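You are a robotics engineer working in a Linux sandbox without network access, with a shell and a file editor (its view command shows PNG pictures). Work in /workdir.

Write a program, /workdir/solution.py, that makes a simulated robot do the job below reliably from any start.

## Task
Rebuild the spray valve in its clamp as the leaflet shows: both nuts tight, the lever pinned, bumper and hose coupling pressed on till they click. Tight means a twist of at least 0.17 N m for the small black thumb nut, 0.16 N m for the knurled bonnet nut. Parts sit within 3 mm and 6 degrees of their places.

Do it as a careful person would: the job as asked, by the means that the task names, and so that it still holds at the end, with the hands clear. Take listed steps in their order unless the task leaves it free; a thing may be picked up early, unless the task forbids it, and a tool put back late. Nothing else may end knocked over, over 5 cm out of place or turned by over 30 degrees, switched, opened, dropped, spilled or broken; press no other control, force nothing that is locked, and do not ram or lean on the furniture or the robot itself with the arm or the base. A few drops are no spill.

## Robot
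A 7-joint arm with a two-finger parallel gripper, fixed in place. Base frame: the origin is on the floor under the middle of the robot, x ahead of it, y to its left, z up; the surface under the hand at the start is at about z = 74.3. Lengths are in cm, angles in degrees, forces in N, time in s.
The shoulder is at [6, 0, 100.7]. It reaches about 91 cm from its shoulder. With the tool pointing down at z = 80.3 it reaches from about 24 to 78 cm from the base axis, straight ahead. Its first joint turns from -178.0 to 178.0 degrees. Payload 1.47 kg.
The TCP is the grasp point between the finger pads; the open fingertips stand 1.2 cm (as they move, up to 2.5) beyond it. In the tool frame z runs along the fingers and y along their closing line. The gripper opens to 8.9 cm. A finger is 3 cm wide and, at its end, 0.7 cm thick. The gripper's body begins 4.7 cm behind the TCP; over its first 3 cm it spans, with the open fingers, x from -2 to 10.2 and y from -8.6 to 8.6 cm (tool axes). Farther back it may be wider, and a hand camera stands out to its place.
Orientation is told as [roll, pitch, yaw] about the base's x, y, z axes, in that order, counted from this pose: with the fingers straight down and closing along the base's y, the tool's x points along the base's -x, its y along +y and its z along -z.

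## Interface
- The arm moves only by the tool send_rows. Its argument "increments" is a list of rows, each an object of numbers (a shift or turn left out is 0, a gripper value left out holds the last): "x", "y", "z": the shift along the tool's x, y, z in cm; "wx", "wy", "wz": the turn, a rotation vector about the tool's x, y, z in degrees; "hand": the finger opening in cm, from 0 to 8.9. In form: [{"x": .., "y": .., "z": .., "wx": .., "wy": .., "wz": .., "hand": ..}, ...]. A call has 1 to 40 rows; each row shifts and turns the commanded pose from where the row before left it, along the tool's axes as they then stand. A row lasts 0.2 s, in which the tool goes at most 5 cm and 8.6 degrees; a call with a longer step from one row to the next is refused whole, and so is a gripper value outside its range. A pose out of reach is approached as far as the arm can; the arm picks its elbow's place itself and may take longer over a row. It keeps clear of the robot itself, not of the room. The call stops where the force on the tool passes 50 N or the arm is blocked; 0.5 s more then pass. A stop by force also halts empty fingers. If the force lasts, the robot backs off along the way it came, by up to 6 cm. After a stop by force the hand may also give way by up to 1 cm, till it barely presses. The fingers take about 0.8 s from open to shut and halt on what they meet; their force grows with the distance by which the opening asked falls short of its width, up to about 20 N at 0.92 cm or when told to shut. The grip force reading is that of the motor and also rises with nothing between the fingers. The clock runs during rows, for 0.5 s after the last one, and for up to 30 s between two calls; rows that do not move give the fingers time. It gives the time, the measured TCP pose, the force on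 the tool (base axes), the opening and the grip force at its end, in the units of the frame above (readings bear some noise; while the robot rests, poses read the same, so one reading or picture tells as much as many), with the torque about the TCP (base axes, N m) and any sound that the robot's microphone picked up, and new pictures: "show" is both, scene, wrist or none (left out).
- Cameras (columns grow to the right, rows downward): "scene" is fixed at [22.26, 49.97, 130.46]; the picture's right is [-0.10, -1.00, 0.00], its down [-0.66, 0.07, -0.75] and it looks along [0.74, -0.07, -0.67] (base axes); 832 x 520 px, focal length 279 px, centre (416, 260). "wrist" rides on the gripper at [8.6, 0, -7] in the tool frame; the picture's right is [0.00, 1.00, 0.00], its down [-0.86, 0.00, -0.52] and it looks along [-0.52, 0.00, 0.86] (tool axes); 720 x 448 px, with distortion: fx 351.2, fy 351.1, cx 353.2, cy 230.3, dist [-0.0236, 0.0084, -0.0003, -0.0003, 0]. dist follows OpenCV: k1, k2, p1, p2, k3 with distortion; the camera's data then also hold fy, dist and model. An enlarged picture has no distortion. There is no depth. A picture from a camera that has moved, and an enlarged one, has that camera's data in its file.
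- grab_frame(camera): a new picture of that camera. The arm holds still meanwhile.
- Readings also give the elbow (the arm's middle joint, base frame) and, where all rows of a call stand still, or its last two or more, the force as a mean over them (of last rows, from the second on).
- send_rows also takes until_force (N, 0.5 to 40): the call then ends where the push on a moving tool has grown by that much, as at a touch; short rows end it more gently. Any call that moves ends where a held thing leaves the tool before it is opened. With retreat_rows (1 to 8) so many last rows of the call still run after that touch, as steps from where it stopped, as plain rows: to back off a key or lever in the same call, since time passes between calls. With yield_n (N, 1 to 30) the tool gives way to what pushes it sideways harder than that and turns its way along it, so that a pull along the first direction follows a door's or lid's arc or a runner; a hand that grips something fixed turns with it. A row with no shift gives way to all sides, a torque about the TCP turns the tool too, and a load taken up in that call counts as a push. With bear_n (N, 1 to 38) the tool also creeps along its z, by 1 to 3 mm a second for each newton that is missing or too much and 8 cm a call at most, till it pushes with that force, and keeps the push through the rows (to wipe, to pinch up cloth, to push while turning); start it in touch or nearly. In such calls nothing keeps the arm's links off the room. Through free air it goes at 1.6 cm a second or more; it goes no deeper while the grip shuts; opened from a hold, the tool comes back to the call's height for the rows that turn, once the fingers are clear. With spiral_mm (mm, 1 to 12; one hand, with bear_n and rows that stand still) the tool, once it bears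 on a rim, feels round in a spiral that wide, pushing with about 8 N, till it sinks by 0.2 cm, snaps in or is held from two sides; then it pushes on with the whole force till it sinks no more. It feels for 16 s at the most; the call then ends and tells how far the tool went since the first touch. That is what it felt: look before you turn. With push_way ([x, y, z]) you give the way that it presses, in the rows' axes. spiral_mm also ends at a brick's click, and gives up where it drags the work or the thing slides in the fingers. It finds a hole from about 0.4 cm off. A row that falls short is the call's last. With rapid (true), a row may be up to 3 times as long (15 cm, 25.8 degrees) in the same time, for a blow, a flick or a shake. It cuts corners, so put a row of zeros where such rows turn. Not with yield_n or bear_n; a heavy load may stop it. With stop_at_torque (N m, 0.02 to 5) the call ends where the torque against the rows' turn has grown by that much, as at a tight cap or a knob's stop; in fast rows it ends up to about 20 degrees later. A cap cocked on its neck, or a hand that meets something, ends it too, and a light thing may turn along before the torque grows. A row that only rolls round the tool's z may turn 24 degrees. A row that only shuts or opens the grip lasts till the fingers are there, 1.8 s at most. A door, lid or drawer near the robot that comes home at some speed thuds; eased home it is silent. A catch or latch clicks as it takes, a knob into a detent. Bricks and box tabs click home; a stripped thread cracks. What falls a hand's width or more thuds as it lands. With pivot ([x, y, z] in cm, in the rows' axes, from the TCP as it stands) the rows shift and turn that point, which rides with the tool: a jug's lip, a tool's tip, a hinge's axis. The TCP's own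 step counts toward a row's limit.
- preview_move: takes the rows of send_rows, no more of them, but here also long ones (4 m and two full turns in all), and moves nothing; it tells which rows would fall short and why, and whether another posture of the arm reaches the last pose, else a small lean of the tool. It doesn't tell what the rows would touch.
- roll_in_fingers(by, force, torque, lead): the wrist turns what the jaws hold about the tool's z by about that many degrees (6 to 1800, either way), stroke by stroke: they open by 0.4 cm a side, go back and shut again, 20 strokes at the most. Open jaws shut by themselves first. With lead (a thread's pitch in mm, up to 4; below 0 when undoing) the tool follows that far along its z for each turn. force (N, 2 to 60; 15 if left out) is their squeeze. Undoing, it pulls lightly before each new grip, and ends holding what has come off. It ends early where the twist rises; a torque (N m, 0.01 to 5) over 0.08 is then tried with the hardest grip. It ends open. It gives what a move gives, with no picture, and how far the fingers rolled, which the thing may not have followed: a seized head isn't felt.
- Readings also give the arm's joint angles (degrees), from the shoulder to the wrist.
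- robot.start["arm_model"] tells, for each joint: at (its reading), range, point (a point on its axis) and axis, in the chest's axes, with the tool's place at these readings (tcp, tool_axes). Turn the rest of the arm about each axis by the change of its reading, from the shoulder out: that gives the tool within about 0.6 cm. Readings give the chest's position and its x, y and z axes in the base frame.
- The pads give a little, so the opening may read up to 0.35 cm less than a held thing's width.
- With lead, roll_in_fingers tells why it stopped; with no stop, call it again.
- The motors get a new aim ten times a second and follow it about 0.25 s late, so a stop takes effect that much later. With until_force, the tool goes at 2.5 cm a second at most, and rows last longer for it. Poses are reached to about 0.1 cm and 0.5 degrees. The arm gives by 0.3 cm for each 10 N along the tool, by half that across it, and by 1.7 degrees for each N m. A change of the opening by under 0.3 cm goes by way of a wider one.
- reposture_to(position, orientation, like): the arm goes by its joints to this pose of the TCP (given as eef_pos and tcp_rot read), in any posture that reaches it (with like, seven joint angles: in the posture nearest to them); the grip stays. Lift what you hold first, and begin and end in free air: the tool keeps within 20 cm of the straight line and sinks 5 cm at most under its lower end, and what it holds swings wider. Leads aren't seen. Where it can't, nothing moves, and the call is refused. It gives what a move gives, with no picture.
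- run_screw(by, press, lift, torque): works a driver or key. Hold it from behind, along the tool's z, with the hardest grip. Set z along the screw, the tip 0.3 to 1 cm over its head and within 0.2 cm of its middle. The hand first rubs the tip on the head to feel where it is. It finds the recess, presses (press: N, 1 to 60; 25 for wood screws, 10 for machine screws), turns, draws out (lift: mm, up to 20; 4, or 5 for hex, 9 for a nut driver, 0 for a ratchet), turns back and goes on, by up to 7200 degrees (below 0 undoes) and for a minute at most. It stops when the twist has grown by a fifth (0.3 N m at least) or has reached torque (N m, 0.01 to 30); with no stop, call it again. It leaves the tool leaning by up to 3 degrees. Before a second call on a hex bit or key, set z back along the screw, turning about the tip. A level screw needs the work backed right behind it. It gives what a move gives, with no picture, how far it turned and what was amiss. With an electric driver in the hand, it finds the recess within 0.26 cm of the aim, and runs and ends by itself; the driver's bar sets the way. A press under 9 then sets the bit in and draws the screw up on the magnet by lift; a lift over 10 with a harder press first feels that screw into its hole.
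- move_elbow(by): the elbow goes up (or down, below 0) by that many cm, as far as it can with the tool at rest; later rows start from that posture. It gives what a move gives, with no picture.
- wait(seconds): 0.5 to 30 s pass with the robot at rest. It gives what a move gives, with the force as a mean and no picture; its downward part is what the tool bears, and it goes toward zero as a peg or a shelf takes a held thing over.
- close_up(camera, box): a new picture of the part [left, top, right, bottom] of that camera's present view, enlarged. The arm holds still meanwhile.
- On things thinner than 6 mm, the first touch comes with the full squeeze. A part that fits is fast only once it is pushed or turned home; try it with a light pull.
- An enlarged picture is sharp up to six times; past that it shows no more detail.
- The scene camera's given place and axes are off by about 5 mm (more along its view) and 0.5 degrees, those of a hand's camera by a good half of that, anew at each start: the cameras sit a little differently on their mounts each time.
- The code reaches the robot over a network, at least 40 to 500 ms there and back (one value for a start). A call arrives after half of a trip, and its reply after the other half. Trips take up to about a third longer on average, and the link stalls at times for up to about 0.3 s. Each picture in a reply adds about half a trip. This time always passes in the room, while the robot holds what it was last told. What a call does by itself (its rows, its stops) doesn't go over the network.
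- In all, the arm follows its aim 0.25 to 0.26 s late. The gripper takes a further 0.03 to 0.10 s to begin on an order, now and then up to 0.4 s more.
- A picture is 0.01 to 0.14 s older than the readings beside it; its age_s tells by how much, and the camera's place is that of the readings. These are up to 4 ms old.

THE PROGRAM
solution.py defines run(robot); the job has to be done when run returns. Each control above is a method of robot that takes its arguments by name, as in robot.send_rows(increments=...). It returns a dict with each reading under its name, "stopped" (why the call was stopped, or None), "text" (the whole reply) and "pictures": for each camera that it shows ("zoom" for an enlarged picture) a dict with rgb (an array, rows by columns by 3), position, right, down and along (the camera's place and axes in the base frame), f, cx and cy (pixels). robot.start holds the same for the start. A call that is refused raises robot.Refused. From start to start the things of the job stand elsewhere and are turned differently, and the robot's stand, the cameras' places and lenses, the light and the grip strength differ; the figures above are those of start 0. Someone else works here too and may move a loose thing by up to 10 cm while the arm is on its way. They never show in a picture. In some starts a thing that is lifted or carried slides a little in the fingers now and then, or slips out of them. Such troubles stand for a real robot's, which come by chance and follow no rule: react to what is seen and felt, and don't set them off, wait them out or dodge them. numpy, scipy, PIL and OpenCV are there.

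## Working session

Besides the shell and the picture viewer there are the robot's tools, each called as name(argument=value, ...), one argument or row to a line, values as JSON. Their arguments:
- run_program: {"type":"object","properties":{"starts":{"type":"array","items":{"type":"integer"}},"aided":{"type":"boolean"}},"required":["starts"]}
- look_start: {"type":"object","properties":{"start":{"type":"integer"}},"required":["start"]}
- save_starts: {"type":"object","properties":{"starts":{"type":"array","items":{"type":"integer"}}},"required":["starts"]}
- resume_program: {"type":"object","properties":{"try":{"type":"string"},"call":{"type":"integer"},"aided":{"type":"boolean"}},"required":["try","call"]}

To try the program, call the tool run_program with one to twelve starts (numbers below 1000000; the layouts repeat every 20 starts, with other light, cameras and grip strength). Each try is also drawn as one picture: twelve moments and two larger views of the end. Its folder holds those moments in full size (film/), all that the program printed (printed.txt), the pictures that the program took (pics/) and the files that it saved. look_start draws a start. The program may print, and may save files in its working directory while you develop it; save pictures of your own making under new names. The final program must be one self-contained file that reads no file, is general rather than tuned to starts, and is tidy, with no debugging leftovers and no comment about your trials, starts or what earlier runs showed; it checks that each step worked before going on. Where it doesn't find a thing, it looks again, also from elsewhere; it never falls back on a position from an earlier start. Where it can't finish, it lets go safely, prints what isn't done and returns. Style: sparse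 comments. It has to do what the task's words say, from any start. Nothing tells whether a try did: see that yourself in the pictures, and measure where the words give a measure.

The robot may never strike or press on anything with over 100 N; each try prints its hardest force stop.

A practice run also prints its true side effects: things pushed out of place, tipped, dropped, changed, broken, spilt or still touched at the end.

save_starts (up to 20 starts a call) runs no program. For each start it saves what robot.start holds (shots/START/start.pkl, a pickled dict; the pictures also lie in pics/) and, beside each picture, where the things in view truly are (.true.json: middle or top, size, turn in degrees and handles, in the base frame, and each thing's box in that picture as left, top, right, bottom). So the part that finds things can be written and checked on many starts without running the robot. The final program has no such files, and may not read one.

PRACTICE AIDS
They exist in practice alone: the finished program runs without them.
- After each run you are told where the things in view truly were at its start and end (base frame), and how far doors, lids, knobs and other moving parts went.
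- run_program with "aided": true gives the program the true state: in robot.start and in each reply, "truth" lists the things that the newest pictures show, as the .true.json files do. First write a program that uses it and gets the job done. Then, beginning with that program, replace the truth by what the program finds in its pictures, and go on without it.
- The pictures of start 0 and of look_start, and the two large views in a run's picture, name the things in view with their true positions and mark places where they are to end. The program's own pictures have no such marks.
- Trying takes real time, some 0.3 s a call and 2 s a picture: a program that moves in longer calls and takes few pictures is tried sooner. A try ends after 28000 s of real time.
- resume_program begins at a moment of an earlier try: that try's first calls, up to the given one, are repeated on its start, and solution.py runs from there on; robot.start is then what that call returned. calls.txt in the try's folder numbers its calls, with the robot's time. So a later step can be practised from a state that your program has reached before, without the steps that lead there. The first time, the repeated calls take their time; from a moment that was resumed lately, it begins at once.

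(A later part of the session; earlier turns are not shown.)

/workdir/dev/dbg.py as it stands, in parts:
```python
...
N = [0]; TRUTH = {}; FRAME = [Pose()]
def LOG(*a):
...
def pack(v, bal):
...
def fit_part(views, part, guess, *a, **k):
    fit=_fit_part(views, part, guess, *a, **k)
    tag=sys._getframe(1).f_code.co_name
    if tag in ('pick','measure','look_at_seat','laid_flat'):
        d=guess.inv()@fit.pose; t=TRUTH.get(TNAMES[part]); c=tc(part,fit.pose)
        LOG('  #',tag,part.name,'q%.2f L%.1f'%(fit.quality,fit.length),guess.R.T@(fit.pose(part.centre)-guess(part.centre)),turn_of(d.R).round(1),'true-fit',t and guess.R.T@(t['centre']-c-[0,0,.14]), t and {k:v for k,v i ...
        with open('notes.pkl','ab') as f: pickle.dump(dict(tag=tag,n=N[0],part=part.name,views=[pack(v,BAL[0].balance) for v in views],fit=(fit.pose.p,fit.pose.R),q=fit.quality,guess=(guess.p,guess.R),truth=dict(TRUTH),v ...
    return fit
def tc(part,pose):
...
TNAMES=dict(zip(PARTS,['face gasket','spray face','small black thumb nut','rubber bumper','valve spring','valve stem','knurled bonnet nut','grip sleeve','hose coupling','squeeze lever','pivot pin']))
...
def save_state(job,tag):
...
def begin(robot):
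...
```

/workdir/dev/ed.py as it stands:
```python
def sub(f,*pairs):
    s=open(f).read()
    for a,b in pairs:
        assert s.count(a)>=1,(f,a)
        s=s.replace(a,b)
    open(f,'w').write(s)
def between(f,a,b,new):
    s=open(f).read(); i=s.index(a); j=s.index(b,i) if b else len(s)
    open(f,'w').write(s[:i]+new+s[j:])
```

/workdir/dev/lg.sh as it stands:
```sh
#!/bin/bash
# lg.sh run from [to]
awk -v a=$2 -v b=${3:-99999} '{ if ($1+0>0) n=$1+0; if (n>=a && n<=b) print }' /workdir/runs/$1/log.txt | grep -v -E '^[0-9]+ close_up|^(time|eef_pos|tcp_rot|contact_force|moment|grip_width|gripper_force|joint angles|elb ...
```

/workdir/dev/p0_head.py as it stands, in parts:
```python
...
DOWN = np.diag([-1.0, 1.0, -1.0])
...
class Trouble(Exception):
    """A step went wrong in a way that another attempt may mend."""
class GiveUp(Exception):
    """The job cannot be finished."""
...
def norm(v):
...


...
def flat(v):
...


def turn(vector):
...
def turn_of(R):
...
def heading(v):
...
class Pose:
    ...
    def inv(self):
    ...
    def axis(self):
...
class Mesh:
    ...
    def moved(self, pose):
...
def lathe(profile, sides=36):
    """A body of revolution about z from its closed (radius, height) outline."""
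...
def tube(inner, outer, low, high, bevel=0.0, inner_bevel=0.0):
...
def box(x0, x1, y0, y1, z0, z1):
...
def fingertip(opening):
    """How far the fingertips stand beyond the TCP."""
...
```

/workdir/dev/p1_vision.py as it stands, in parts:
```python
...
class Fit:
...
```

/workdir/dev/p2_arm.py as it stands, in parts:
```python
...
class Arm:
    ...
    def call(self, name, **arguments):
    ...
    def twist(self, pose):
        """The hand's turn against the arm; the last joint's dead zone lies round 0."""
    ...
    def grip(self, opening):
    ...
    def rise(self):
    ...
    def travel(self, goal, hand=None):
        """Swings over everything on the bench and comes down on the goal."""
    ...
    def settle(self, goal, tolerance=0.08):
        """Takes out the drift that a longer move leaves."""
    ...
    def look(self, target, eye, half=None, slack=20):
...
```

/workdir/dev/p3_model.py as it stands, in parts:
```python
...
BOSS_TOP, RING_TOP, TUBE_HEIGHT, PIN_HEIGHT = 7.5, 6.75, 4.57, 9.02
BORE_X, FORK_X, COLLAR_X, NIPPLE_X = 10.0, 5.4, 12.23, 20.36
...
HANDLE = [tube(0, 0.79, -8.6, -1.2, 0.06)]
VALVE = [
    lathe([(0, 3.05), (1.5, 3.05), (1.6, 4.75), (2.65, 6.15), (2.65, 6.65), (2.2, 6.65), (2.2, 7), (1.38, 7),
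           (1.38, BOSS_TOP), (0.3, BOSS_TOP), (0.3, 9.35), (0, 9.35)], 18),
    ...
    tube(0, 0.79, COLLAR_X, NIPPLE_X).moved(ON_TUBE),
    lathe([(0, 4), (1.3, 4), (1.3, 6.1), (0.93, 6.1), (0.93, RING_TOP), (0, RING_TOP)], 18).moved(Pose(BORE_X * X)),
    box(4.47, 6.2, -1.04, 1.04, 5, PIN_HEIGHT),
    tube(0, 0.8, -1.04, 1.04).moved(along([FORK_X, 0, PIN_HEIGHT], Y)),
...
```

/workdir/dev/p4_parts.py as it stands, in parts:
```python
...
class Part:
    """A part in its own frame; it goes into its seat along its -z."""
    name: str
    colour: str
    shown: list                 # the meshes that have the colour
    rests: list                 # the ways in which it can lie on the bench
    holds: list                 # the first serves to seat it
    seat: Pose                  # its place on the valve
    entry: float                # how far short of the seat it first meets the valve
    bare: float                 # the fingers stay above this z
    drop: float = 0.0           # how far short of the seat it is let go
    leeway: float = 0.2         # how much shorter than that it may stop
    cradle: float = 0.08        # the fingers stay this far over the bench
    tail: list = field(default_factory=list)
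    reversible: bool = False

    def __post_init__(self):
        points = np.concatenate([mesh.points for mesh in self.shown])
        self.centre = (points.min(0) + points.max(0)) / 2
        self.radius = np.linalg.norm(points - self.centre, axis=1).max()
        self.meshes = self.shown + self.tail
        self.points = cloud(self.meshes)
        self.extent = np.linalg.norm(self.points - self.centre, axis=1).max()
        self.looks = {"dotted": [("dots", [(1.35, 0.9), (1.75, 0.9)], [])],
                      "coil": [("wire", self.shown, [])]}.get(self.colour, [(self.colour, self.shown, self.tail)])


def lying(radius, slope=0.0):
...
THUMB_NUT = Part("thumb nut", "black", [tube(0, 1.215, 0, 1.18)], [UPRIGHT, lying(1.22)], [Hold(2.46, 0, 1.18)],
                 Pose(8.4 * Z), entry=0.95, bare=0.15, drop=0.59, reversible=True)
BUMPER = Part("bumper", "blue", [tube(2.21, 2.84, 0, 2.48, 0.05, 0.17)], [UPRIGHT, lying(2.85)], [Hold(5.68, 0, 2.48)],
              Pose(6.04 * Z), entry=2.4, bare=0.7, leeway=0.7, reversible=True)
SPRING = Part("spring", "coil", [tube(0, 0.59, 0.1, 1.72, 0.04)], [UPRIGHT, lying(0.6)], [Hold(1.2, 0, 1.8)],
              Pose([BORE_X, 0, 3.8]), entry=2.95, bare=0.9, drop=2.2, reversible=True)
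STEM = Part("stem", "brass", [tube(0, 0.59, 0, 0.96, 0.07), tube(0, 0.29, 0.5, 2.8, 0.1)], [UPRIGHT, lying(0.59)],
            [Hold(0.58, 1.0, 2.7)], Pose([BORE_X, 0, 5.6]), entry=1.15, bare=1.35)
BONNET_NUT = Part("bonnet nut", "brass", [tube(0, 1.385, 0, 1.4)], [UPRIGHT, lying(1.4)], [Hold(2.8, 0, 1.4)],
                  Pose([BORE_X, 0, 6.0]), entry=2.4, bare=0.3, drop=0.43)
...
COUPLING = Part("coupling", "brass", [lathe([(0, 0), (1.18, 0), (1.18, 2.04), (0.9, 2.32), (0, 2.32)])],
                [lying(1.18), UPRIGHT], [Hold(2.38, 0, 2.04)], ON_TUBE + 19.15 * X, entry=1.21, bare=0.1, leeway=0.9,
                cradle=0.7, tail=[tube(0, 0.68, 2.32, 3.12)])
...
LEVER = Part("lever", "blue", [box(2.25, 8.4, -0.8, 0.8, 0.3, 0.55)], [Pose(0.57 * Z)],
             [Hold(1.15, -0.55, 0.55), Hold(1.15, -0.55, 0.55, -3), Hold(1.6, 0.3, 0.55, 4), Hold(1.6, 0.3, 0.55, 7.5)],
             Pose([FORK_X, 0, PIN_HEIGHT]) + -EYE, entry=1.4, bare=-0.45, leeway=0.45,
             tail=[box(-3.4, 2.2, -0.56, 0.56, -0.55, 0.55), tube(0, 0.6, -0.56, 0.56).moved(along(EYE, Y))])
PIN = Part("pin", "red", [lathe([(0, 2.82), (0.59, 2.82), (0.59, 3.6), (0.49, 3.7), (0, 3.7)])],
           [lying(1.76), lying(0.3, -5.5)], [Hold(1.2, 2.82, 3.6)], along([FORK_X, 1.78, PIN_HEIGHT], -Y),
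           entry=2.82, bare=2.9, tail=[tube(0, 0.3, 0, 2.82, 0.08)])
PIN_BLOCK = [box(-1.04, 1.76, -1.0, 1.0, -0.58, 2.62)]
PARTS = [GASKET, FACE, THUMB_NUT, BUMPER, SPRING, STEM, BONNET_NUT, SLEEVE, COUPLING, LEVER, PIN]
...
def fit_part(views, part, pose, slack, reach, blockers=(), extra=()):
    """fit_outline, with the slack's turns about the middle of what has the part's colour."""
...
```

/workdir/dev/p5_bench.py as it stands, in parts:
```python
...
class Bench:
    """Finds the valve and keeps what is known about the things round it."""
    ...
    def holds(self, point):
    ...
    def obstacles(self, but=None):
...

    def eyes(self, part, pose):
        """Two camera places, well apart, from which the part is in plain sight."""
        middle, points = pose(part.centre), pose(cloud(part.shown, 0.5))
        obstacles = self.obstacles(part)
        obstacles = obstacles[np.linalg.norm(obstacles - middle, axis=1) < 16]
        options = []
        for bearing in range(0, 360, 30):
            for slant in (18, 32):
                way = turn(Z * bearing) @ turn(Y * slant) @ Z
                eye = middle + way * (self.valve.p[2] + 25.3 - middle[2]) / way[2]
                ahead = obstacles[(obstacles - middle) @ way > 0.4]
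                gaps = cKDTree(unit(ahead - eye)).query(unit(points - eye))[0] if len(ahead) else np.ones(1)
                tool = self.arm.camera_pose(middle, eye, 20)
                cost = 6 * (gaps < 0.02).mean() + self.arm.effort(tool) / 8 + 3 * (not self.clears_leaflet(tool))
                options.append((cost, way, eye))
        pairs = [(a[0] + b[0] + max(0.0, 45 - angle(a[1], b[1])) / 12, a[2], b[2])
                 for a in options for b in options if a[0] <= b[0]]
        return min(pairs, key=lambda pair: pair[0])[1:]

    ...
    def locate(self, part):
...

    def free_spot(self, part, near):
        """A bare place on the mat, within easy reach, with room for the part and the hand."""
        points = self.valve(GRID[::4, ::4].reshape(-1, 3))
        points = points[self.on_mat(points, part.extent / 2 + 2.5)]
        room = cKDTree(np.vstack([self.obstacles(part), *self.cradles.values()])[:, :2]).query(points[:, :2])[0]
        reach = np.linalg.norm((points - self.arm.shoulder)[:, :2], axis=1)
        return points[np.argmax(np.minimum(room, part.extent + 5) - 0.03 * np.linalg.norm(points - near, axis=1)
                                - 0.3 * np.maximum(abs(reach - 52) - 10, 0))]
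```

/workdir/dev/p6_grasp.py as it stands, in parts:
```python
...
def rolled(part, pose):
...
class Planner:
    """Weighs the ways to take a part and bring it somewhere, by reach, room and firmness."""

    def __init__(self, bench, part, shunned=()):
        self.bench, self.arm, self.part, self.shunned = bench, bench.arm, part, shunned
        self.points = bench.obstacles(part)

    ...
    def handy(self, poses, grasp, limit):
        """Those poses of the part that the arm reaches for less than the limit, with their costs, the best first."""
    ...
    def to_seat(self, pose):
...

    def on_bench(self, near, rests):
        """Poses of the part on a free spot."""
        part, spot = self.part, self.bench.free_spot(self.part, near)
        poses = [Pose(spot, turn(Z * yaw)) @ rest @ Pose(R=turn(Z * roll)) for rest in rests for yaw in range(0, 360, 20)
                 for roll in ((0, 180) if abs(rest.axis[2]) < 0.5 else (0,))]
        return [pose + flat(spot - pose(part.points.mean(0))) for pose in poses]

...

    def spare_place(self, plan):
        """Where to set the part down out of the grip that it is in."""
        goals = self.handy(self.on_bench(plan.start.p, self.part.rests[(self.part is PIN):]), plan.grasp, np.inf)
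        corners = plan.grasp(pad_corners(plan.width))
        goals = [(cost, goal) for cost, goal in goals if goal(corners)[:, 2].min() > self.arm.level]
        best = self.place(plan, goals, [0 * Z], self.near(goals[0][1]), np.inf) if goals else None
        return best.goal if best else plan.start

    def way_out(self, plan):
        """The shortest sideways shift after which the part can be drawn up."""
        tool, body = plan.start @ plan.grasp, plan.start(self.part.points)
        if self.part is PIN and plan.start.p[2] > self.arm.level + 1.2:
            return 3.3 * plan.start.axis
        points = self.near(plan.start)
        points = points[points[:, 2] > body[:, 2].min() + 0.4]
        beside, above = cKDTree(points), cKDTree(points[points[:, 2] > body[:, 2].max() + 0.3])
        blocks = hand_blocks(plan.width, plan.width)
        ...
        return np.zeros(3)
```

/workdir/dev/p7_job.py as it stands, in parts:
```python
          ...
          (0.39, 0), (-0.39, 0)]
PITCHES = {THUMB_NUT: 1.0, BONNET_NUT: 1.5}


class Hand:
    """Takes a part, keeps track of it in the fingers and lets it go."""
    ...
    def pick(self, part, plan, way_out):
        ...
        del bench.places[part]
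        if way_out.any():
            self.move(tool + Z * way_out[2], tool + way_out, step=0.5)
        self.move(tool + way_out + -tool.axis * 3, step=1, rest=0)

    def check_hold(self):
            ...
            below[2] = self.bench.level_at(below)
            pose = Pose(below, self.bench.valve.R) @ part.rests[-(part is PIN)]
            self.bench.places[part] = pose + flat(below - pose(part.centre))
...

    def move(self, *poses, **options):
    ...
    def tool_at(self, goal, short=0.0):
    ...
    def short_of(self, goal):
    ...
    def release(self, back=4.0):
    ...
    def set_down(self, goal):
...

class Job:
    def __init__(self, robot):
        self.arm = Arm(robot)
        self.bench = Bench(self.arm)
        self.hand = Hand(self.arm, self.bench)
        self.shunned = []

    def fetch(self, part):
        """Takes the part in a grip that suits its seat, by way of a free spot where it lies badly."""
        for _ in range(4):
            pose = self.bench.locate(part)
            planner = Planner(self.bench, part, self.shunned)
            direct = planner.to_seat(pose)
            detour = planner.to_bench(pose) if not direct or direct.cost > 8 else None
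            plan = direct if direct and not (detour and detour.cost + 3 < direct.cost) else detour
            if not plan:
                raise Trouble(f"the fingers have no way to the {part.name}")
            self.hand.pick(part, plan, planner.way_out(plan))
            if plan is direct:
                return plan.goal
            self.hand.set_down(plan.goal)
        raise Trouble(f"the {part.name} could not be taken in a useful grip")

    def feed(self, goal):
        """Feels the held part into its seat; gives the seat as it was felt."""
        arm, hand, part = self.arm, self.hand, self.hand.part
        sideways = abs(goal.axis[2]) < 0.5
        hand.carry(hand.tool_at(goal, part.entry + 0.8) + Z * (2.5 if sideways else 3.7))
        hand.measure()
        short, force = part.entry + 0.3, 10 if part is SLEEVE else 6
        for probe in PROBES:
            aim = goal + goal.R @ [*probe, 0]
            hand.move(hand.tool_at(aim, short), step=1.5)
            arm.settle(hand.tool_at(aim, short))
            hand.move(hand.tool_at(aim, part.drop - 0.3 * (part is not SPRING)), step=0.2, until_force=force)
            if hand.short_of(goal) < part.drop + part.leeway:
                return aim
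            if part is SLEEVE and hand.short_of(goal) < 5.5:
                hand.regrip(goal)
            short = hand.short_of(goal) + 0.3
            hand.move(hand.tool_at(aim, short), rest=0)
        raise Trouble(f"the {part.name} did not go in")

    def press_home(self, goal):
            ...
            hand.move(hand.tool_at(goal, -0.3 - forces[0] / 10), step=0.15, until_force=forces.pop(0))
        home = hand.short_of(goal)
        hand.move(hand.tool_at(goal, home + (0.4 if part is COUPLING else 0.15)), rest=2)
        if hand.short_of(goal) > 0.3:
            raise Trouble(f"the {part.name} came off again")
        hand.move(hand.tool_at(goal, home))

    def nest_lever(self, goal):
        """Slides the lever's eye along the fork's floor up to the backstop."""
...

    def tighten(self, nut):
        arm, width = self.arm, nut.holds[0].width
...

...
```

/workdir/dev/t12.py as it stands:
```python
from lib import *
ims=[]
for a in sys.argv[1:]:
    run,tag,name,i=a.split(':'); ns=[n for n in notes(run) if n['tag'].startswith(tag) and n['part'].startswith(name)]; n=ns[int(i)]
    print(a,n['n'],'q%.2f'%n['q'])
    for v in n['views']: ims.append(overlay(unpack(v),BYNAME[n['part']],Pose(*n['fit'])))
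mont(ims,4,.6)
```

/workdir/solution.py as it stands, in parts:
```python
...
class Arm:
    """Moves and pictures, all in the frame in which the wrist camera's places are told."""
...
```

```bash
cd /workdir/dev; export OPENBLAS_NUM_THREADS=1; for p in gasket "spray face" "thumb nut" bumper spring stem "bonnet nut" sleeve coupling lever pin; do echo "$p:" $(grep -h "look_at_seat $p" ../runs/025_start{0,1,2,5,6,11,12}/log.txt | sed -E "s/.* (q[0-9.]+) L([0-9]+)[.0-9]* \[ *([^]]*)\] \[ *([^]]*)\].*/\1 L\2 [\3] [\4];/; s/  */ /g; s/0\.0([0-9])/.0\1/g"); done; grep -h -A1 -B2 "short stem" ../runs/025_start{0,1,2,5,6}/log.txt | grep "short stem"; python3 t12.py 025_start1:look:spring:0 025_start5:look:spring:0 025_start1:look:stem:0 025_start6:look:stem:0 025_start1:look:thumb:0  025_start1:look:bonnet:0 025_start1:look:lever:0 025_start6:look:lever:0
```

```text
gasket: q0.73 L39 [-.03 .02 .01] [-0.5 -0.6 0. ]; q0.78 L41 [-.03 -.02 .02] [0.4 0.7 -0. ]; q0.65 L34 [.01 -.02 0.1 ] [0.5 1.1 0. ]; q0.62 L33 [-0. -.07 .05] [0.9 0.1 -0. ]; q0.73 L39 [0. .08 .09] [0.1 -0.4 0. ]; q0.60 L32 [.02 .04 .01] [-0.7 0. -0. ]; q0.66 L35 [-.01 -.04 .07] [0.8 0.2 -0. ];
spray face: q1.00 L21 [-.01 -.05 .01] [-0.1 -0. 0. ]; q1.00 L21 [-.05 -.03 -.01] [-0.1 0.2 0. ]; q1.00 L21 [.01 -.02 .03] [-0.1 -0.3 0. ]; q0.79 L17 [-.02 .05 -.04] [-0.1 0.2 -0. ]; q1.00 L21 [-0. .05 -.01] [0. -0.1 -0. ]; q1.00 L21 [.05 -.01 -.03] [-0. 0.2 0. ]; q1.00 L21 [.03 .06 -.01] [-0. -0.1 -0. ];
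thumb nut: q0.84 L22 [-0. -.04 -.05] [-0.2 0.3 -0. ]; q0.80 L21 [.01 .02 -.04] [-0.6 0.8 -0. ]; q0.73 L19 [.01 .01 .02] [1.6 0.1 -0. ]; q0.78 L20 [-.02 -.02 -.04] [1.4 -0.7 -0. ]; q0.75 L19 [-.01 0. -.03] [1.5 -1.5 -0. ]; q0.77 L20 [-.01 -.01 -.02] [-0.2 -0.6 -0. ]; q0.75 L19 [-.01 .02 0. ] [-1. -1. 0.];
bumper: q0.54 L39 [.01 -.02 .01] [-0.5 0.9 -0. ]; q0.63 L46 [.01 -.01 .06] [0. 0.2 -0. ]; q0.56 L41 [0. 0. .08] [0.1 0.1 0. ]; q0.54 L39 [0. -.02 0. ] [-0. -0.6 0. ]; q0.49 L35 [-.02 -.01 -0. ] [0.4 -0.5 -0. ]; q0.49 L35 [0. -0. .02] [-1.4 1.1 0. ]; q0.61 L44 [.02 .03 .05] [-0. -0.2 0. ];
spring: q0.15 L3 [-0.1 0.2 0.41] [-0. 0.5 -0. ]; q0.16 L3 [-.01 -.02 .04] [-0.2 0.2 -0. ]; q0.10 L2 [0.15 0.14 0.37] [0.4 -0.5 -0. ]; q0.11 L2 [-0.21 .07 0.14] [-0.2 0.2 -0. ]; q0.20 L4 [.01 0.18 0.42] [2.5 -0.8 0. ];
stem: q0.18 L4 [0. 0.1 -0.49] [0.5 0.9 0. ]; q0.24 L5 [-.01 .01 -0.24] [-1. 2.1 -0. ]; q0.25 L5 [.07 -.04 -.01] [-1.6 -3.5 0. ]; q0.27 L6 [.02 .02 -.04] [-0.6 -0. -0. ]; q0.12 L2 [-.07 .08 -0.48] [0. -2.9 0. ]; q0.39 L9 [.08 .08 -.03] [3.1 -3.5 0. ];
bonnet nut: q0.50 L13 [0. -.02 -.05] [0.5 0.2 -0. ]; q0.49 L13 [-0. -.03 -.03] [0.5 0.7 0. ]; q0.49 L13 [-.03 -.02 .02] [-0.5 -0. -0. ]; q0.43 L11 [-0. .01 -.06] [1.1 0.2 -0. ]; q0.45 L12 [-.01 -.02 .01] [0.4 2.5 0. ]; q0.42 L11 [-.01 -.01 -.01] [0.4 -1.6 0. ]; q0.46 L12 [-.03 -.02 .07] [-0.1 1.8 -0. ];
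sleeve: q0.72 L35 [.08 .02 -.01] [0.1 0. 0. ]; q0.67 L32 [.02 -.03 -.06] [0.2 0.1 0. ]; q0.70 L34 [.08 -.02 -.02] [0.2 -0.5 -0. ]; q0.67 L32 [.08 0. .02] [0.1 0.1 0. ]; q0.64 L31 [0.13 0. -.02] [0.1 -0.9 0. ]; q0.64 L31 [0.11 -.01 .02] [0.1 -0.3 0. ]; q0.59 L28 [0.15 -.05 0.12] [-0.1 -0.7 0. ];
coupling: q0.71 L17 [.02 .01 -0. ] [-0.3 -1.1 -0. ]; q0.62 L14 [.06 -.04 -.03] [0. -0.1 -0. ]; q0.64 L15 [0.11 -.05 -.07] [-1.5 -3.3 -0. ]; q0.69 L16 [.06 .01 -.04] [0.2 -0.4 0. ]; q0.60 L14 [0.12 -.04 -.06] [-1.6 -4.6 0. ]; q0.67 L16 [.06 .01 -.04] [-0.4 -1.8 -0. ]; q0.55 L13 [.08 -.05 -.07] [-0.2 -1.4 -0. ];
lever: q.03 L1 [-.05 .03 .08] [-0.1 -1.1 -0.2]; q0.40 L11 [-.02 .05 -0.11] [-0.9 0.1 0.6]; q0.38 L11 [-.02 -.06 -.08] [5.6 0.5 0.2]; q0.50 L14 [-.03 -.04 -.08] [4.4 0.7 -0.3]; q0.19 L5 [-0.17 -0.31 -0.48] [-1.2 4.3 -1.8]; q0.54 L15 [-.03 -.02 -0.11] [5.9 0.4 0. ]; q0.21 L6 [.06 0.36 -0.67] [0.8 4. 2.6];
pin: q0.91 L11 [-.01 -.05 .03] [1.2 -0.2 -0. ]; q0.89 L11 [-.03 -.01 .04] [0.7 0. -0. ]; q0.76 L9 [-.01 -.07 .04] [-0.7 -0.8 -0. ]; q0.85 L11 [-.01 -.02 .07] [0.9 0.1 0. ];
  # short stem -0.25 side [-0.05 -0.02] F [ 0.2 -0.2 -0.8]
  # short stem 1.0 side [-0.08  0.02] F [-0.3 -1.3  0.8]
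  # short stem 0.1 side [-0.01  0.02] F [-2.  -0.1  0.3]
  # short stem 0.02 side [ 0.02 -0.04] F [0.6 0.4 4.3]
  # short stem -0.02 side [-0.   -0.02] F [0.5 0.2 0.9]
  # short stem 0.9 side [0.04 0.07] F [-0.7 -0.8  0.2]
  # short stem -0.15 side [0.01 0.02] F [-0.7 -0.3  4.7]
025_start1:look:spring:0 209 q0.15
025_start5:look:spring:0 189 q0.10
025_start1:look:stem:0 236 q0.24
025_start6:look:stem:0 329 q0.12
025_start1:look:thumb:0 131 q0.80
025_start1:look:bonnet:0 270 q0.49
025_start1:look:lever:0 346 q0.40
025_start6:look:lever:0 466 q0.19
```

View /workdir/pics/m.png

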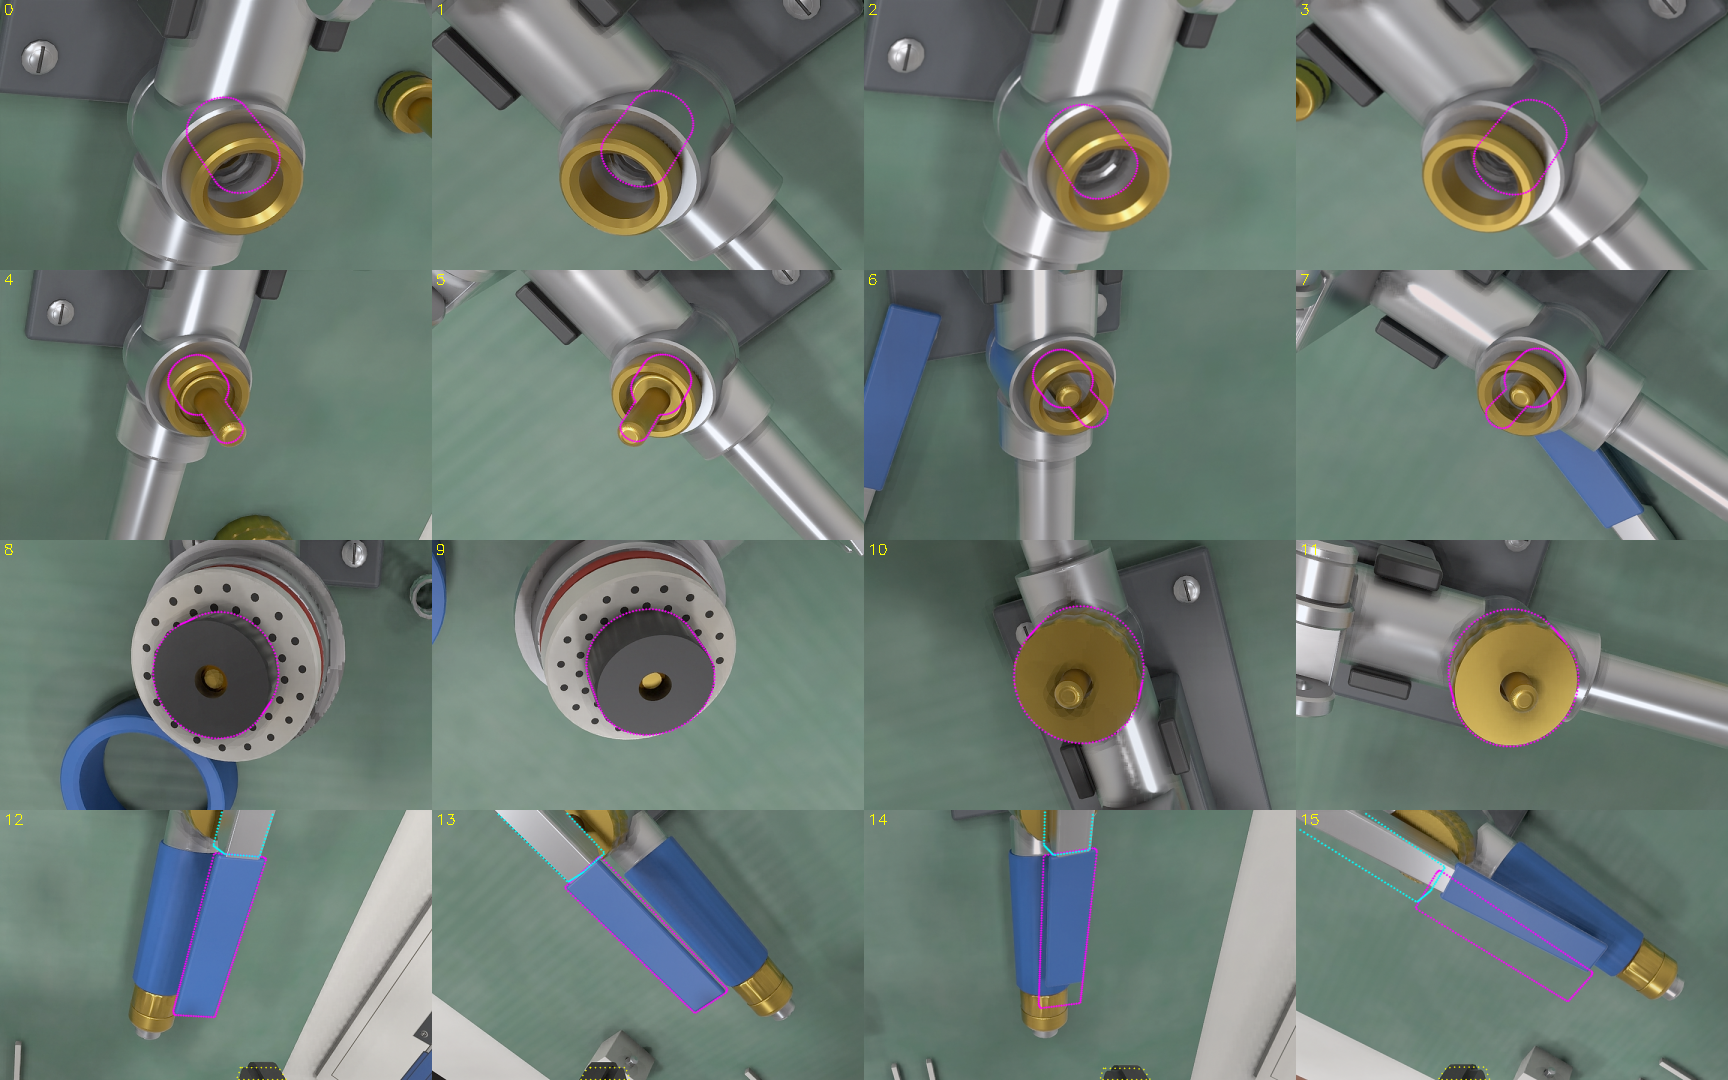

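```bash
cd /workdir/dev; W=420 ./lg.sh 025_start1 118 130 | grep roll; W=420 ./lg.sh 025_start1 255 270 | grep roll; grep -h " roll " ../runs/025_start*/log.txt | grep "by: 60" | sed -E "s/.*Mz ([-0-9.]+).*\] +(.*)/\1 \2/" | cut -c1-220 | sed -E 's/[0-9]+\.[0-9]+ cm/N cm/' | sort | uniq -c | sort -rn | head -12
```

```text
121 239.2 roll {by: 900, lead: 1.0, torque: 0.2} [-0.02 0.02 11.57] 109.7 [0.4 -0.4] F [0.1 0.3 0.6] Mz 0.0 w 3.75 0.0 
122 299.0 roll {by: 900, lead: 1.0, torque: 0.2} [0.03 -0.06 11.32] 108.9 [-0.7 -0.5] F [0.1 -0.5 -0.3] Mz 0.0 w 3.75 0.0 
123 333.9 roll {by: 900, lead: 1.0, torque: 0.2} [0.01 0.04 11.2 ] 166.9 [-0.9 -1.1] F [0.2 -0.4 0.1] Mz -0.04 w 3.75 0.1 the twist at the wrist rose to the torque asked for 
124 348.2 roll {by: 60, torque: 0.3} [-0.02 0.04 11.17] 161.6 [-1. -0.9] F [-0.1 0.1 -0.4] Mz 0.05 w 3.75 0.1 the twist at the wrist rose to the torque asked for 
125 359.9 roll {by: 60, torque: 0.3} [-0.04 0.05 11.15] 155.4 [-1. -0.9] F [-0.5 0.4 -0.4] Mz 0.0 w 3.75 0.1 the twist at the wrist rose to the torque asked for 
261 618.5 roll {by: 900, lead: 1.5, torque: 0.2} [10.02 -0.01 8.9 ] 99.9 [-0.1 0.4] F [-0.3 0.6 0.5] Mz -0.02 w 4.18 0.0 
262 642.5 roll {by: 900, lead: 1.5, torque: 0.2} [10. -0.02 8.88] 156.1 [-0.1 0.2] F [-0.4 0.6 0. ] Mz 0.03 w 4.23 0.2 the twist at the wrist rose to the torque asked for 
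263 654.2 roll {by: 60, torque: 0.3} [10. -0.01 8.87] 148.3 [-0.1 0.2] F [0.4 0.1 -0.6] Mz -0.01 w 4.15 0.1 the twist at the wrist rose to the torque asked for 
      1 0.05 the twist at the wrist rose to the torque asked for {'mean force': [-0.07, 0.17, -0.23], 'fingers rolled': 27.0, 'strokes': 2}
      1 0.04 {'mean force': [0.09, -0.22, -0.02], 'fingers rolled': 60.0, 'strokes': 1}
      1 0.04 the twist at the wrist rose to the torque asked for {'mean force': [0.07, -0.08, 0.01], 'fingers rolled': 1.0, 'strokes': 2}
      1 0.04 the twist at the wrist rose to the torque asked for {'mean force': [-0.16, 0.22, -0.13], 'fingers rolled': 17.0, 'strokes': 2}
      1 0.02 {'mean force': [0.06, 0.28, 0.0], 'fingers rolled': 60.0, 'strokes': 2}
      1 0.02 {'mean force': [-0.09, -0.27, 0.13], 'fingers rolled': 60.0, 'strokes': 1}
      1 0.02 {'mean force': [-0.04, -0.24, -0.05], 'fingers rolled': 60.0, 'strokes': 2}
      1 0.02 {'mean force': [-0.02, 0.24, 0.05], 'fingers rolled': 60.0, 'strokes': 3}
      1 0.02 the twist at the wrist rose to the torque asked for {'mean force': [0.02, -0.19, -0.15], 'fingers rolled': 17.0, 'strokes': 2}
      1 0.02 the twist at the wrist rose to the torque asked for {'mean force': [-0.09, 0.17, 0.25], 'fingers rolled': 2.0, 'strokes': 2}
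      1 0.01 {'mean force': [0.28, -0.06, -0.11], 'fingers rolled': 60.0, 'strokes': 1}
      1 0.01 {'mean force': [0.11, -0.02, 0.14], 'fingers rolled': 60.0, 'strokes': 1}
```

```bash
cd /workdir/runs; for d in 025_start*; do echo -n "$d: "; grep -h " roll " $d/log.txt | sed -E "s/.*by: ([0-9]+).*\] +[-0-9.]+ \[.*\] F.*\] +(the twist)?.*rolled': ([-0-9.]+).*/\1:\3\2/; s/the twist/T/" | tr '\n' ' '; echo; done; ls 025_start1; tail -5 025_start1/calls.txt; grep -il "twist" 025_start1/*
```

```text
025_start0: 900:900.0 900:900.0 900:344.0T 60:17.0T 60:60.0 60:60.0 60:60.0 60:60.0 900:900.0 900:141.0T 60:60.0 60:60.0 60:60.0 60:60.0 60:60.0 
025_start1: 900:900.0 900:900.0 900:311.0T 60:27.0T 60:1.0T 900:900.0 900:140.0T 60:1.0T 
025_start11: 900:900.0 900:900.0 900:334.0T 60:17.0T 60:2.0T 900:900.0 900:141.0T 60:1.0T 
025_start12: 900:900.0 900:900.0 900:344.0T 60:17.0T 60:1.0T 900:900.0 900:164.0T 60:2.0T 
025_start2: 900:900.0 900:900.0 900:331.0T 60:60.0 60:60.0 60:60.0 60:60.0 60:60.0 900:900.0 900:140.0T 900:1.0T 900:1.0T 900:2.0T 900:0.0T 60:60.0 60:60.0 60:60.0 60:60.0 60:60.0 
025_start3: 900:900.0 900:900.0 900:311.0T 60:27.0T 60:1.0T 
025_start5: 900:900.0 900:900.0 900:334.0T 60:17.0T 60:1.0T 900:900.0 900:164.0T 60:1.0T 
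025_start6: 900:900.0 900:900.0 900:321.0T 900:1.0T 900:2.0T 900:1.0T 60:17.0T 60:2.0T 900:900.0 900:141.0T 60:1.0T 
025_start8: 900:900.0 900:900.0 900:368.0T 60:2.0T 900:900.0 900:170.0T 60:2.0T 
025_start9: 900:900.0 900:900.0 900:330.0T 60:47.0T 60:1.0T 900:900.0 900:174.0T 60:2.0T 
calls.txt
film
film.png
log.txt
notes.pkl
pics
printed.txt
solution.py
state_131_bumper.pkl
state_158_spring.pkl
state_209_stem.pkl
state_236_bonnetnut.pkl
state_270_sleeve.pkl
state_294_coupling.pkl
state_322_lever.pkl
state_346_pin.pkl
state_370_end.pkl
state_47_gasket.pkl
state_72_sprayface.pkl
state_99_thumbnut.pkl
366 831.6 s reposture_to
367 833.4 s send_rows
368 833.5 s close_up
369 838.3 s reposture_to
370 838.5 s close_up
025_start1/log.txt
025_start1/solution.pygrep: 025_start1/film: Is a directory
grep: 025_start1/pics: Is a directory
```

```bash
cd /workdir/dev; export OPENBLAS_NUM_THREADS=1; python3 - <<'E'
from ed import *
sub('p4_parts.py',
("    reversible: bool = False\n","    reversible: bool = False\n    landings: list = None       # the ways in which to set it down, the best first\n"),
("        self.meshes = self.shown + self.tail\n","        self.meshes = self.shown + self.tail\n        self.landings = self.landings or self.rests\n"),
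("entry=1.15, bare=1.35)","entry=1.15, bare=1.75)"),
("tail=[tube(0, 0.3, 0, 2.82, 0.08)])","tail=[tube(0, 0.3, 0, 2.82, 0.08)], landings=[lying(0.3, -5.5)])"),
)
sub('p5_bench.py',
("def eyes(self, part, pose):","def eyes(self, part, pose, slants=(18, 32)):"),
("for slant in (18, 32):","for slant in slants:"),
("""    def free_spot(self, part, near):""",'''    def at_seat(self, part):
        """The part's pose if it is in its seat or partly in it, else None."""
        seat = self.valve @ part.seat
        middle = seat(part.centre + part.entry / 2 * Z)
        views = [self.arm.look(middle, eye, part.radius + part.entry / 2 + 1)
                 for eye in self.eyes(part, seat, (40,) if part is STEM else (20, 36))]
        screens = [mesh.moved(self.places[other]) for other in self.seated if other.colour == part.colour
                   for mesh in other.shown] + [BONNET_BOSS.moved(self.valve)] * (part is STEM)
        best = Fit(None, 0.3)
        for short in np.arange(0, part.entry + 0.3, 0.5):
            fit = fit_part(views, part, seat @ Pose(short * Z), [0.2, 0.2, 0.3, 5, 5, 2 * (part is LEVER)], 0.4, screens)
            if fit.quality > best.quality + 0.03 and fit.length > 2:
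                best = fit
        return best.pose

    def short_of_seat(self, part, pose):
        """How far the part has still to go in; infinite if it is not lined up with its seat."""
        gap, k = (self.valve @ part.seat).inv() @ pose, 0 if part is LEVER else 2
        shift = gap(part.centre) - part.centre
        return abs(shift[2]) if norm(shift[:2]) < 0.3 and gap.R[k, k] > 0.99 else np.inf

    def free_spot(self, part, near):'''),
("""                                - 0.3 * np.maximum(abs(reach - 52) - 10, 0))]""","""                                - 0.3 * np.maximum(abs(reach - 52) - 10, 0)
                                - 0.3 * np.maximum(self.valve.inv()(points)[:, 1] + 8, 0))]"""),
)
sub('p3_model.py',
("""VALVE = [
""","""BONNET_BOSS = lathe([(0, 4), (1.3, 4), (1.3, 6.1), (0.93, 6.1), (0.93, RING_TOP), (0, RING_TOP)], 18).moved(Pose(BORE_X * X))
VALVE = [
"""),
("""    lathe([(0, 4), (1.3, 4), (1.3, 6.1), (0.93, 6.1), (0.93, RING_TOP), (0, RING_TOP)], 18).moved(Pose(BORE_X * X)),
    box(4.47""","""    BONNET_BOSS,
    box(4.47"""))
between('p6_grasp.py',"    def on_bench(","    def spare_place",'''    def on_bench(self, near, landing):
        """Poses of the part on a free spot."""
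        part, spot = self.part, self.bench.free_spot(self.part, near)
        yaws = np.arange(0, 360, 20)
        if landing is not part.landings[0]:
            yaws = heading(self.arm.shoulder - spot) + np.arange(-40, 41, 20)
        poses = [Pose(spot, turn(Z * yaw)) @ landing @ Pose(R=turn(Z * roll)) for yaw in yaws
                 for roll in ((0, 180) if abs(landing.axis[2]) < 0.5 else (0,))]
        return [pose + flat(spot - pose(part.points.mean(0))) for pose in poses]

    def to_bench(self, pose):
        """Onto a free spot, the right way up or else so that the next grasp can right it."""
        part = self.part
        bare = {LEVER: LEVER.bare, PIN: PIN.bare}.get(part, 0.08)
        for landing in part.landings:
            plan = self.best(pose, self.on_bench(pose.p, landing), [0 * Z], part.holds, bare)
            if plan:
                return plan
        return None

''')
sub('p6_grasp.py',
("""        goals = self.handy(self.on_bench(plan.start.p, self.part.rests[(self.part is PIN):]), plan.grasp, np.inf)
""","""        poses = [pose for landing in self.part.landings for pose in self.on_bench(plan.start.p, landing)]
        goals = self.handy(poses, plan.grasp, np.inf)
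"""),
("""        if self.part is PIN and plan""","""        if body[:, 2].min() > self.arm.level + 2.5:
            seat = self.bench.valve @ self.part.seat
            return seat.axis * max(0.5, self.part.entry + 0.6 - (seat.inv()(body))[:, 2].min())
        if self.part is PIN and plan"""),
("def __init__(self, bench, part, shunned=()):","def __init__(self, bench, part, shunned=(), added=np.zeros((0, 3))):"),
("self.points = bench.obstacles(part)","self.points = np.vstack([bench.obstacles(part), added])"),
)
sub('p7_job.py',
("""        if way_out.any():
            self.move(tool + Z * way_out[2], tool + way_out, step=0.5)
""","""        if way_out.any() and not self.move(tool + Z * way_out[2], tool + way_out, step=0.5, until_force=15):
            self.release()
            raise Trouble(f"the {part.name} is stuck")
"""),
("@ part.rests[-(part is PIN)]","@ part.landings[0]"))
between('p7_job.py',"class Job:","    def feed(",'''class Job:
    def __init__(self, robot):
        self.arm = Arm(robot)
        self.bench = Bench(self.arm)
        self.hand = Hand(self.arm, self.bench)
        self.shunned = []
        self.brought, self.fast = set(), set()

    def take(self, planner, plan):
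        if not plan:
            raise Trouble(f"the fingers have no way to the {planner.part.name}")
        self.shunned.append(plan.start @ plan.grasp)
        self.hand.pick(planner.part, plan, planner.way_out(plan))
        self.shunned.pop()

    def clear_way(self, part):
        """Moves aside the loose parts that this one, once seated, would shut in."""
        bench = self.bench
        body = (bench.valve @ part.seat)(part.points)
        for other in PARTS[PARTS.index(part) + 1:]:
            pose = bench.places.get(other)
            if pose is None or cKDTree(body[:, :2]).query(pose(other.points)[:, :2])[0].min() > 3.5:
                continue
            later = Planner(bench, other, added=body).to_bench(pose)
            if not later or later.cost > 8:
                pose = bench.locate(other)
                planner = Planner(bench, other, self.shunned)
                plan = planner.to_bench(pose)
                if plan:
                    self.take(planner, plan)
                    self.hand.set_down(plan.goal)

    def fetch(self, part, pose):
        """Takes the part in a grip that suits its seat, by way of a free spot where it lies badly."""
        for _ in range(5):
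            pose = pose or self.bench.locate(part)
            planner = Planner(self.bench, part, self.shunned)
            direct = planner.to_seat(pose)
            detour = planner.to_bench(pose) if not direct or direct.cost > 8 else None
            plan = direct if direct and not (detour and detour.cost + 3 < direct.cost) else detour
            self.take(planner, plan)
            if plan is direct:
                return plan.goal
            self.hand.set_down(plan.goal)
            pose = None
        raise Trouble(f"the {part.name} could not be taken in a useful grip")

''')
sub('p7_job.py',
("""            hand.move(hand.tool_at(aim, part.drop - 0.3 * (part is not SPRING)), step=0.2, until_force=force)
""","""            hand.move(hand.tool_at(aim, part.drop - {SPRING: 0, STEM: 0.55}.get(part, 0.3)), step=0.2, until_force=force)
            if part is STEM and hand.short_of(goal) < -0.35:
                self.undo(SPRING)
                raise Trouble("the stem feels no spring under it")
"""),
("""        raise Trouble(f"the {part.name} did not go in")
""","""        self.shunned.append(arm.pose)
        if part is PIN:
            self.undo(LEVER)
        raise Trouble(f"the {part.name} did not go in")

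    def undo(self, part):
        self.bench.seated.remove(part)
        self.brought.discard(part)
"""),
("""        home = hand.short_of(goal)
""","""        self.fast.add(part)
        home = hand.short_of(goal)
"""),
("""            raise Trouble(f"the {part.name} came off again")""","""            self.fast.remove(part)
            raise Trouble(f"the {part.name} came off again")"""))
between('p7_job.py',"    def tighten(",None,'''    def tighten(self, nut, short):
        arm, width = self.arm, nut.holds[0].width
        grasp = Pose(Z * (0.3 + fingertip(width)), DOWN)
        tool = min((pose @ grasp for pose in rolled(nut, self.bench.valve @ nut.seat)),
                   key=lambda pose: abs(arm.twist(pose) - 180))
        arm.travel(tool + 3 * Z, hand=width + 1.0)
        arm.move(tool + short * Z, until_force=5)
        arm.settle(tool + short * Z)
        for _ in range(4):
            arm.call("roll_in_fingers", by=900, lead=PITCHES[nut] * (arm.pose.p[2] > tool.p[2]), torque=0.2)
            if arm.stopped:
                break
        for torque in PROOF_TORQUES:
            if abs(arm.call("roll_in_fingers", by=60, torque=torque)["fingers rolled"]) < 6 and "twist" in str(arm.stopped):
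                self.fast.add(nut)
                break
        arm.move(arm.pose + 4 * Z)

    def insert(self, part, pose):
        arm, bench, hand = self.arm, self.bench, self.hand
        goal = self.fetch(part, pose)
        self.brought.add(part)
        self.fast.discard(part)
        arm.heard = ""
        goal = self.feed(goal + 0.2 * bench.valve.R[:, 0] * (part is LEVER))
        if part in CLICKING:
            self.press_home(goal)
        if part is LEVER:
            self.nest_lever(goal)
        bench.places[part] = bench.valve @ part.seat
        hand.release()

    def advance(self, part):
        """Looks how far the part has got and does what it needs next."""
        bench, pose = self.bench, None
        if part in self.brought:
            pose = bench.at_seat(part)
        else:
            self.clear_way(part)
        short = bench.short_of_seat(part, pose) if pose else np.inf
        if short < 0.3 and (part in self.fast or part not in (*PITCHES, *CLICKING)):
            bench.places[part] = bench.valve @ part.seat
            bench.seated.append(part)
        elif part in PITCHES and short < part.drop + 0.25:
            self.tighten(part, short)
        else:
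            self.insert(part, pose)

    def recover(self):
        """Backs out of a failed step and sets down what the fingers hold."""
        arm, hand = self.arm, self.hand
        if not hand.part:
            arm.grip(arm.opening + 1.0)
            arm.move(arm.pose + -arm.pose.axis * 3)
            return
        part, plan = hand.part, hand.plan
        engaged = norm(hand.tool_at(plan.goal).p - arm.pose.p) < part.entry + 0.5
        if engaged and not hand.move(hand.tool_at(plan.goal, part.entry + 0.8), step=0.5, until_force=15):
            hand.release()
        else:
            hand.set_down(Planner(self.bench, part).spare_place(plan))

    def left(self):
        return [part for part in PARTS if part not in self.bench.seated]

    def persist(self, step):
        """Does the step; after trouble, gets the hand free again."""
        for action in (step, self.recover, self.recover, self.recover):
            try:
                action()
                return action is step
            except Trouble as trouble:
                print(f"Trouble: {trouble}.")
        raise GiveUp("the hand did not get free")

    def assemble(self):
        for step in (self.bench.find_valve, self.bench.survey):
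            if not any(self.persist(step) for _ in range(3)):
                raise GiveUp("the bench could not be surveyed")
        steps = dict.fromkeys(PARTS, 0)
        while self.left():
            part = self.left()[0]
            steps[part] += 1
            if steps[part] > 12:
                raise GiveUp(f"the {part.name} would not go into its place")
            self.persist(lambda: self.advance(part))

    def stand_clear(self):
        if self.hand.part:
            self.hand.release()
        self.arm.rise()


def run(robot):
    job = Job(robot)
    try:
        job.assemble()
        print("The valve is rebuilt.")
    except GiveUp as reason:
        print(f"Stopped: {reason}. Not done: {', '.join(part.name for part in job.left())}.")
    try:
        job.stand_clear()
    except Trouble as trouble:
        print(f"The hand may not be clear: {trouble}.")
''')
sub('p7_job.py',("PITCHES = {THUMB_NUT: 1.0, BONNET_NUT: 1.5}\n","PITCHES = {THUMB_NUT: 1.0, BONNET_NUT: 1.5}\nPROOF_TORQUES = (0.28, 0.28, 0.28, 0.21, 0.21)\nCLICKING = (BUMPER, COUPLING)\n"))
sub('dbg.py',("'look_at_seat','laid_flat'","'laid_flat'"))
E
cat >> dbg.py <<'E'
_at=Bench.at_seat
def _a(self,part):
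    views=[]; look=self.arm.look; fits=[]
    def lk(*a,**k): views.append(look(*a,**k)); return views[-1]
    global fit_part
    fp=fit_part
    def f(*a,**k): fits.append(fp(*a,**k)); return fits[-1]
    self.arm.look=lk; fit_part=f
    try: pose=_at(self,part)
    finally: del self.arm.look; fit_part=fp
    seat=self.valve@part.seat; g=seat.inv()@(pose or seat); t=TRUTH.get(TNAMES[part])
    LOG('  # at_seat',part.name,' '.join('%.2f/%.0f'%(f.quality,f.length) for f in fits[:5]),pose and (g(part.centre)-part.centre),pose and turn_of(g.R).round(1),'true',t and seat.R.T@(t['centre']-tc(part,seat)-[0,0,.14]),t and t.get('tilt'))
    with open('notes.pkl','ab') as f: pickle.dump(dict(tag='at_seat',n=N[0],part=part.name,views=[pack(v,self.arm.balance) for v in views],fit=((pose or seat).p,(pose or seat).R),q=max([x.quality for x in fits],default=0),truth=dict(TRUTH),valve=(FRAME[0].p,FRAME[0].R)),f)
    return pose
Bench.at_seat=_a
_adv=Job.advance; SAVED=set()
def _ad(self,part):
    if part not in SAVED: SAVED.add(part); save_state(self,part.name.replace(' ','')); LOG('  # ==',part.name)
    try: return _adv(self,part)
    except (Trouble,GiveUp) as e: LOG('  # TROUBLE',e); raise
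Job.advance=_ad
_job=Job
def dev_run(robot):
    global Job
    job=begin(robot); job.bench.find_valve=job.bench.find_valve_done=lambda:None
    survey=job.bench.survey
    def once(*a):
        job.bench.survey=survey
    job.bench.survey=once
    Job=lambda r:job
    try: _run(robot)
    finally: Job=_job
    save_state(job,'end')
_run=run; run=dev_run
E
cat > d6.py <<'E'
_ins=Job.insert
def _i(self,part,pose):
    b,arm=self.bench,self.arm
    def bore(tag):
        c=b.valve([BORE_X,0,5.6]); v=arm.look(c,c+19.7*Z,1.5)
        with open('notes.pkl','ab') as f: pickle.dump(dict(tag=tag,n=N[0],part='spring',views=[pack(v,arm.balance)],valve=(FRAME[0].p,FRAME[0].R)),f)
    if part not in self.brought: b.at_seat(part)
    if part is SPRING: bore('empty')
    _ins(self,part,pose)
    if part is SPRING: bore('full'); b.seated.append(SPRING)
Job.insert=_i
E
./mk.sh d6.py
```

```text
(no output)
```

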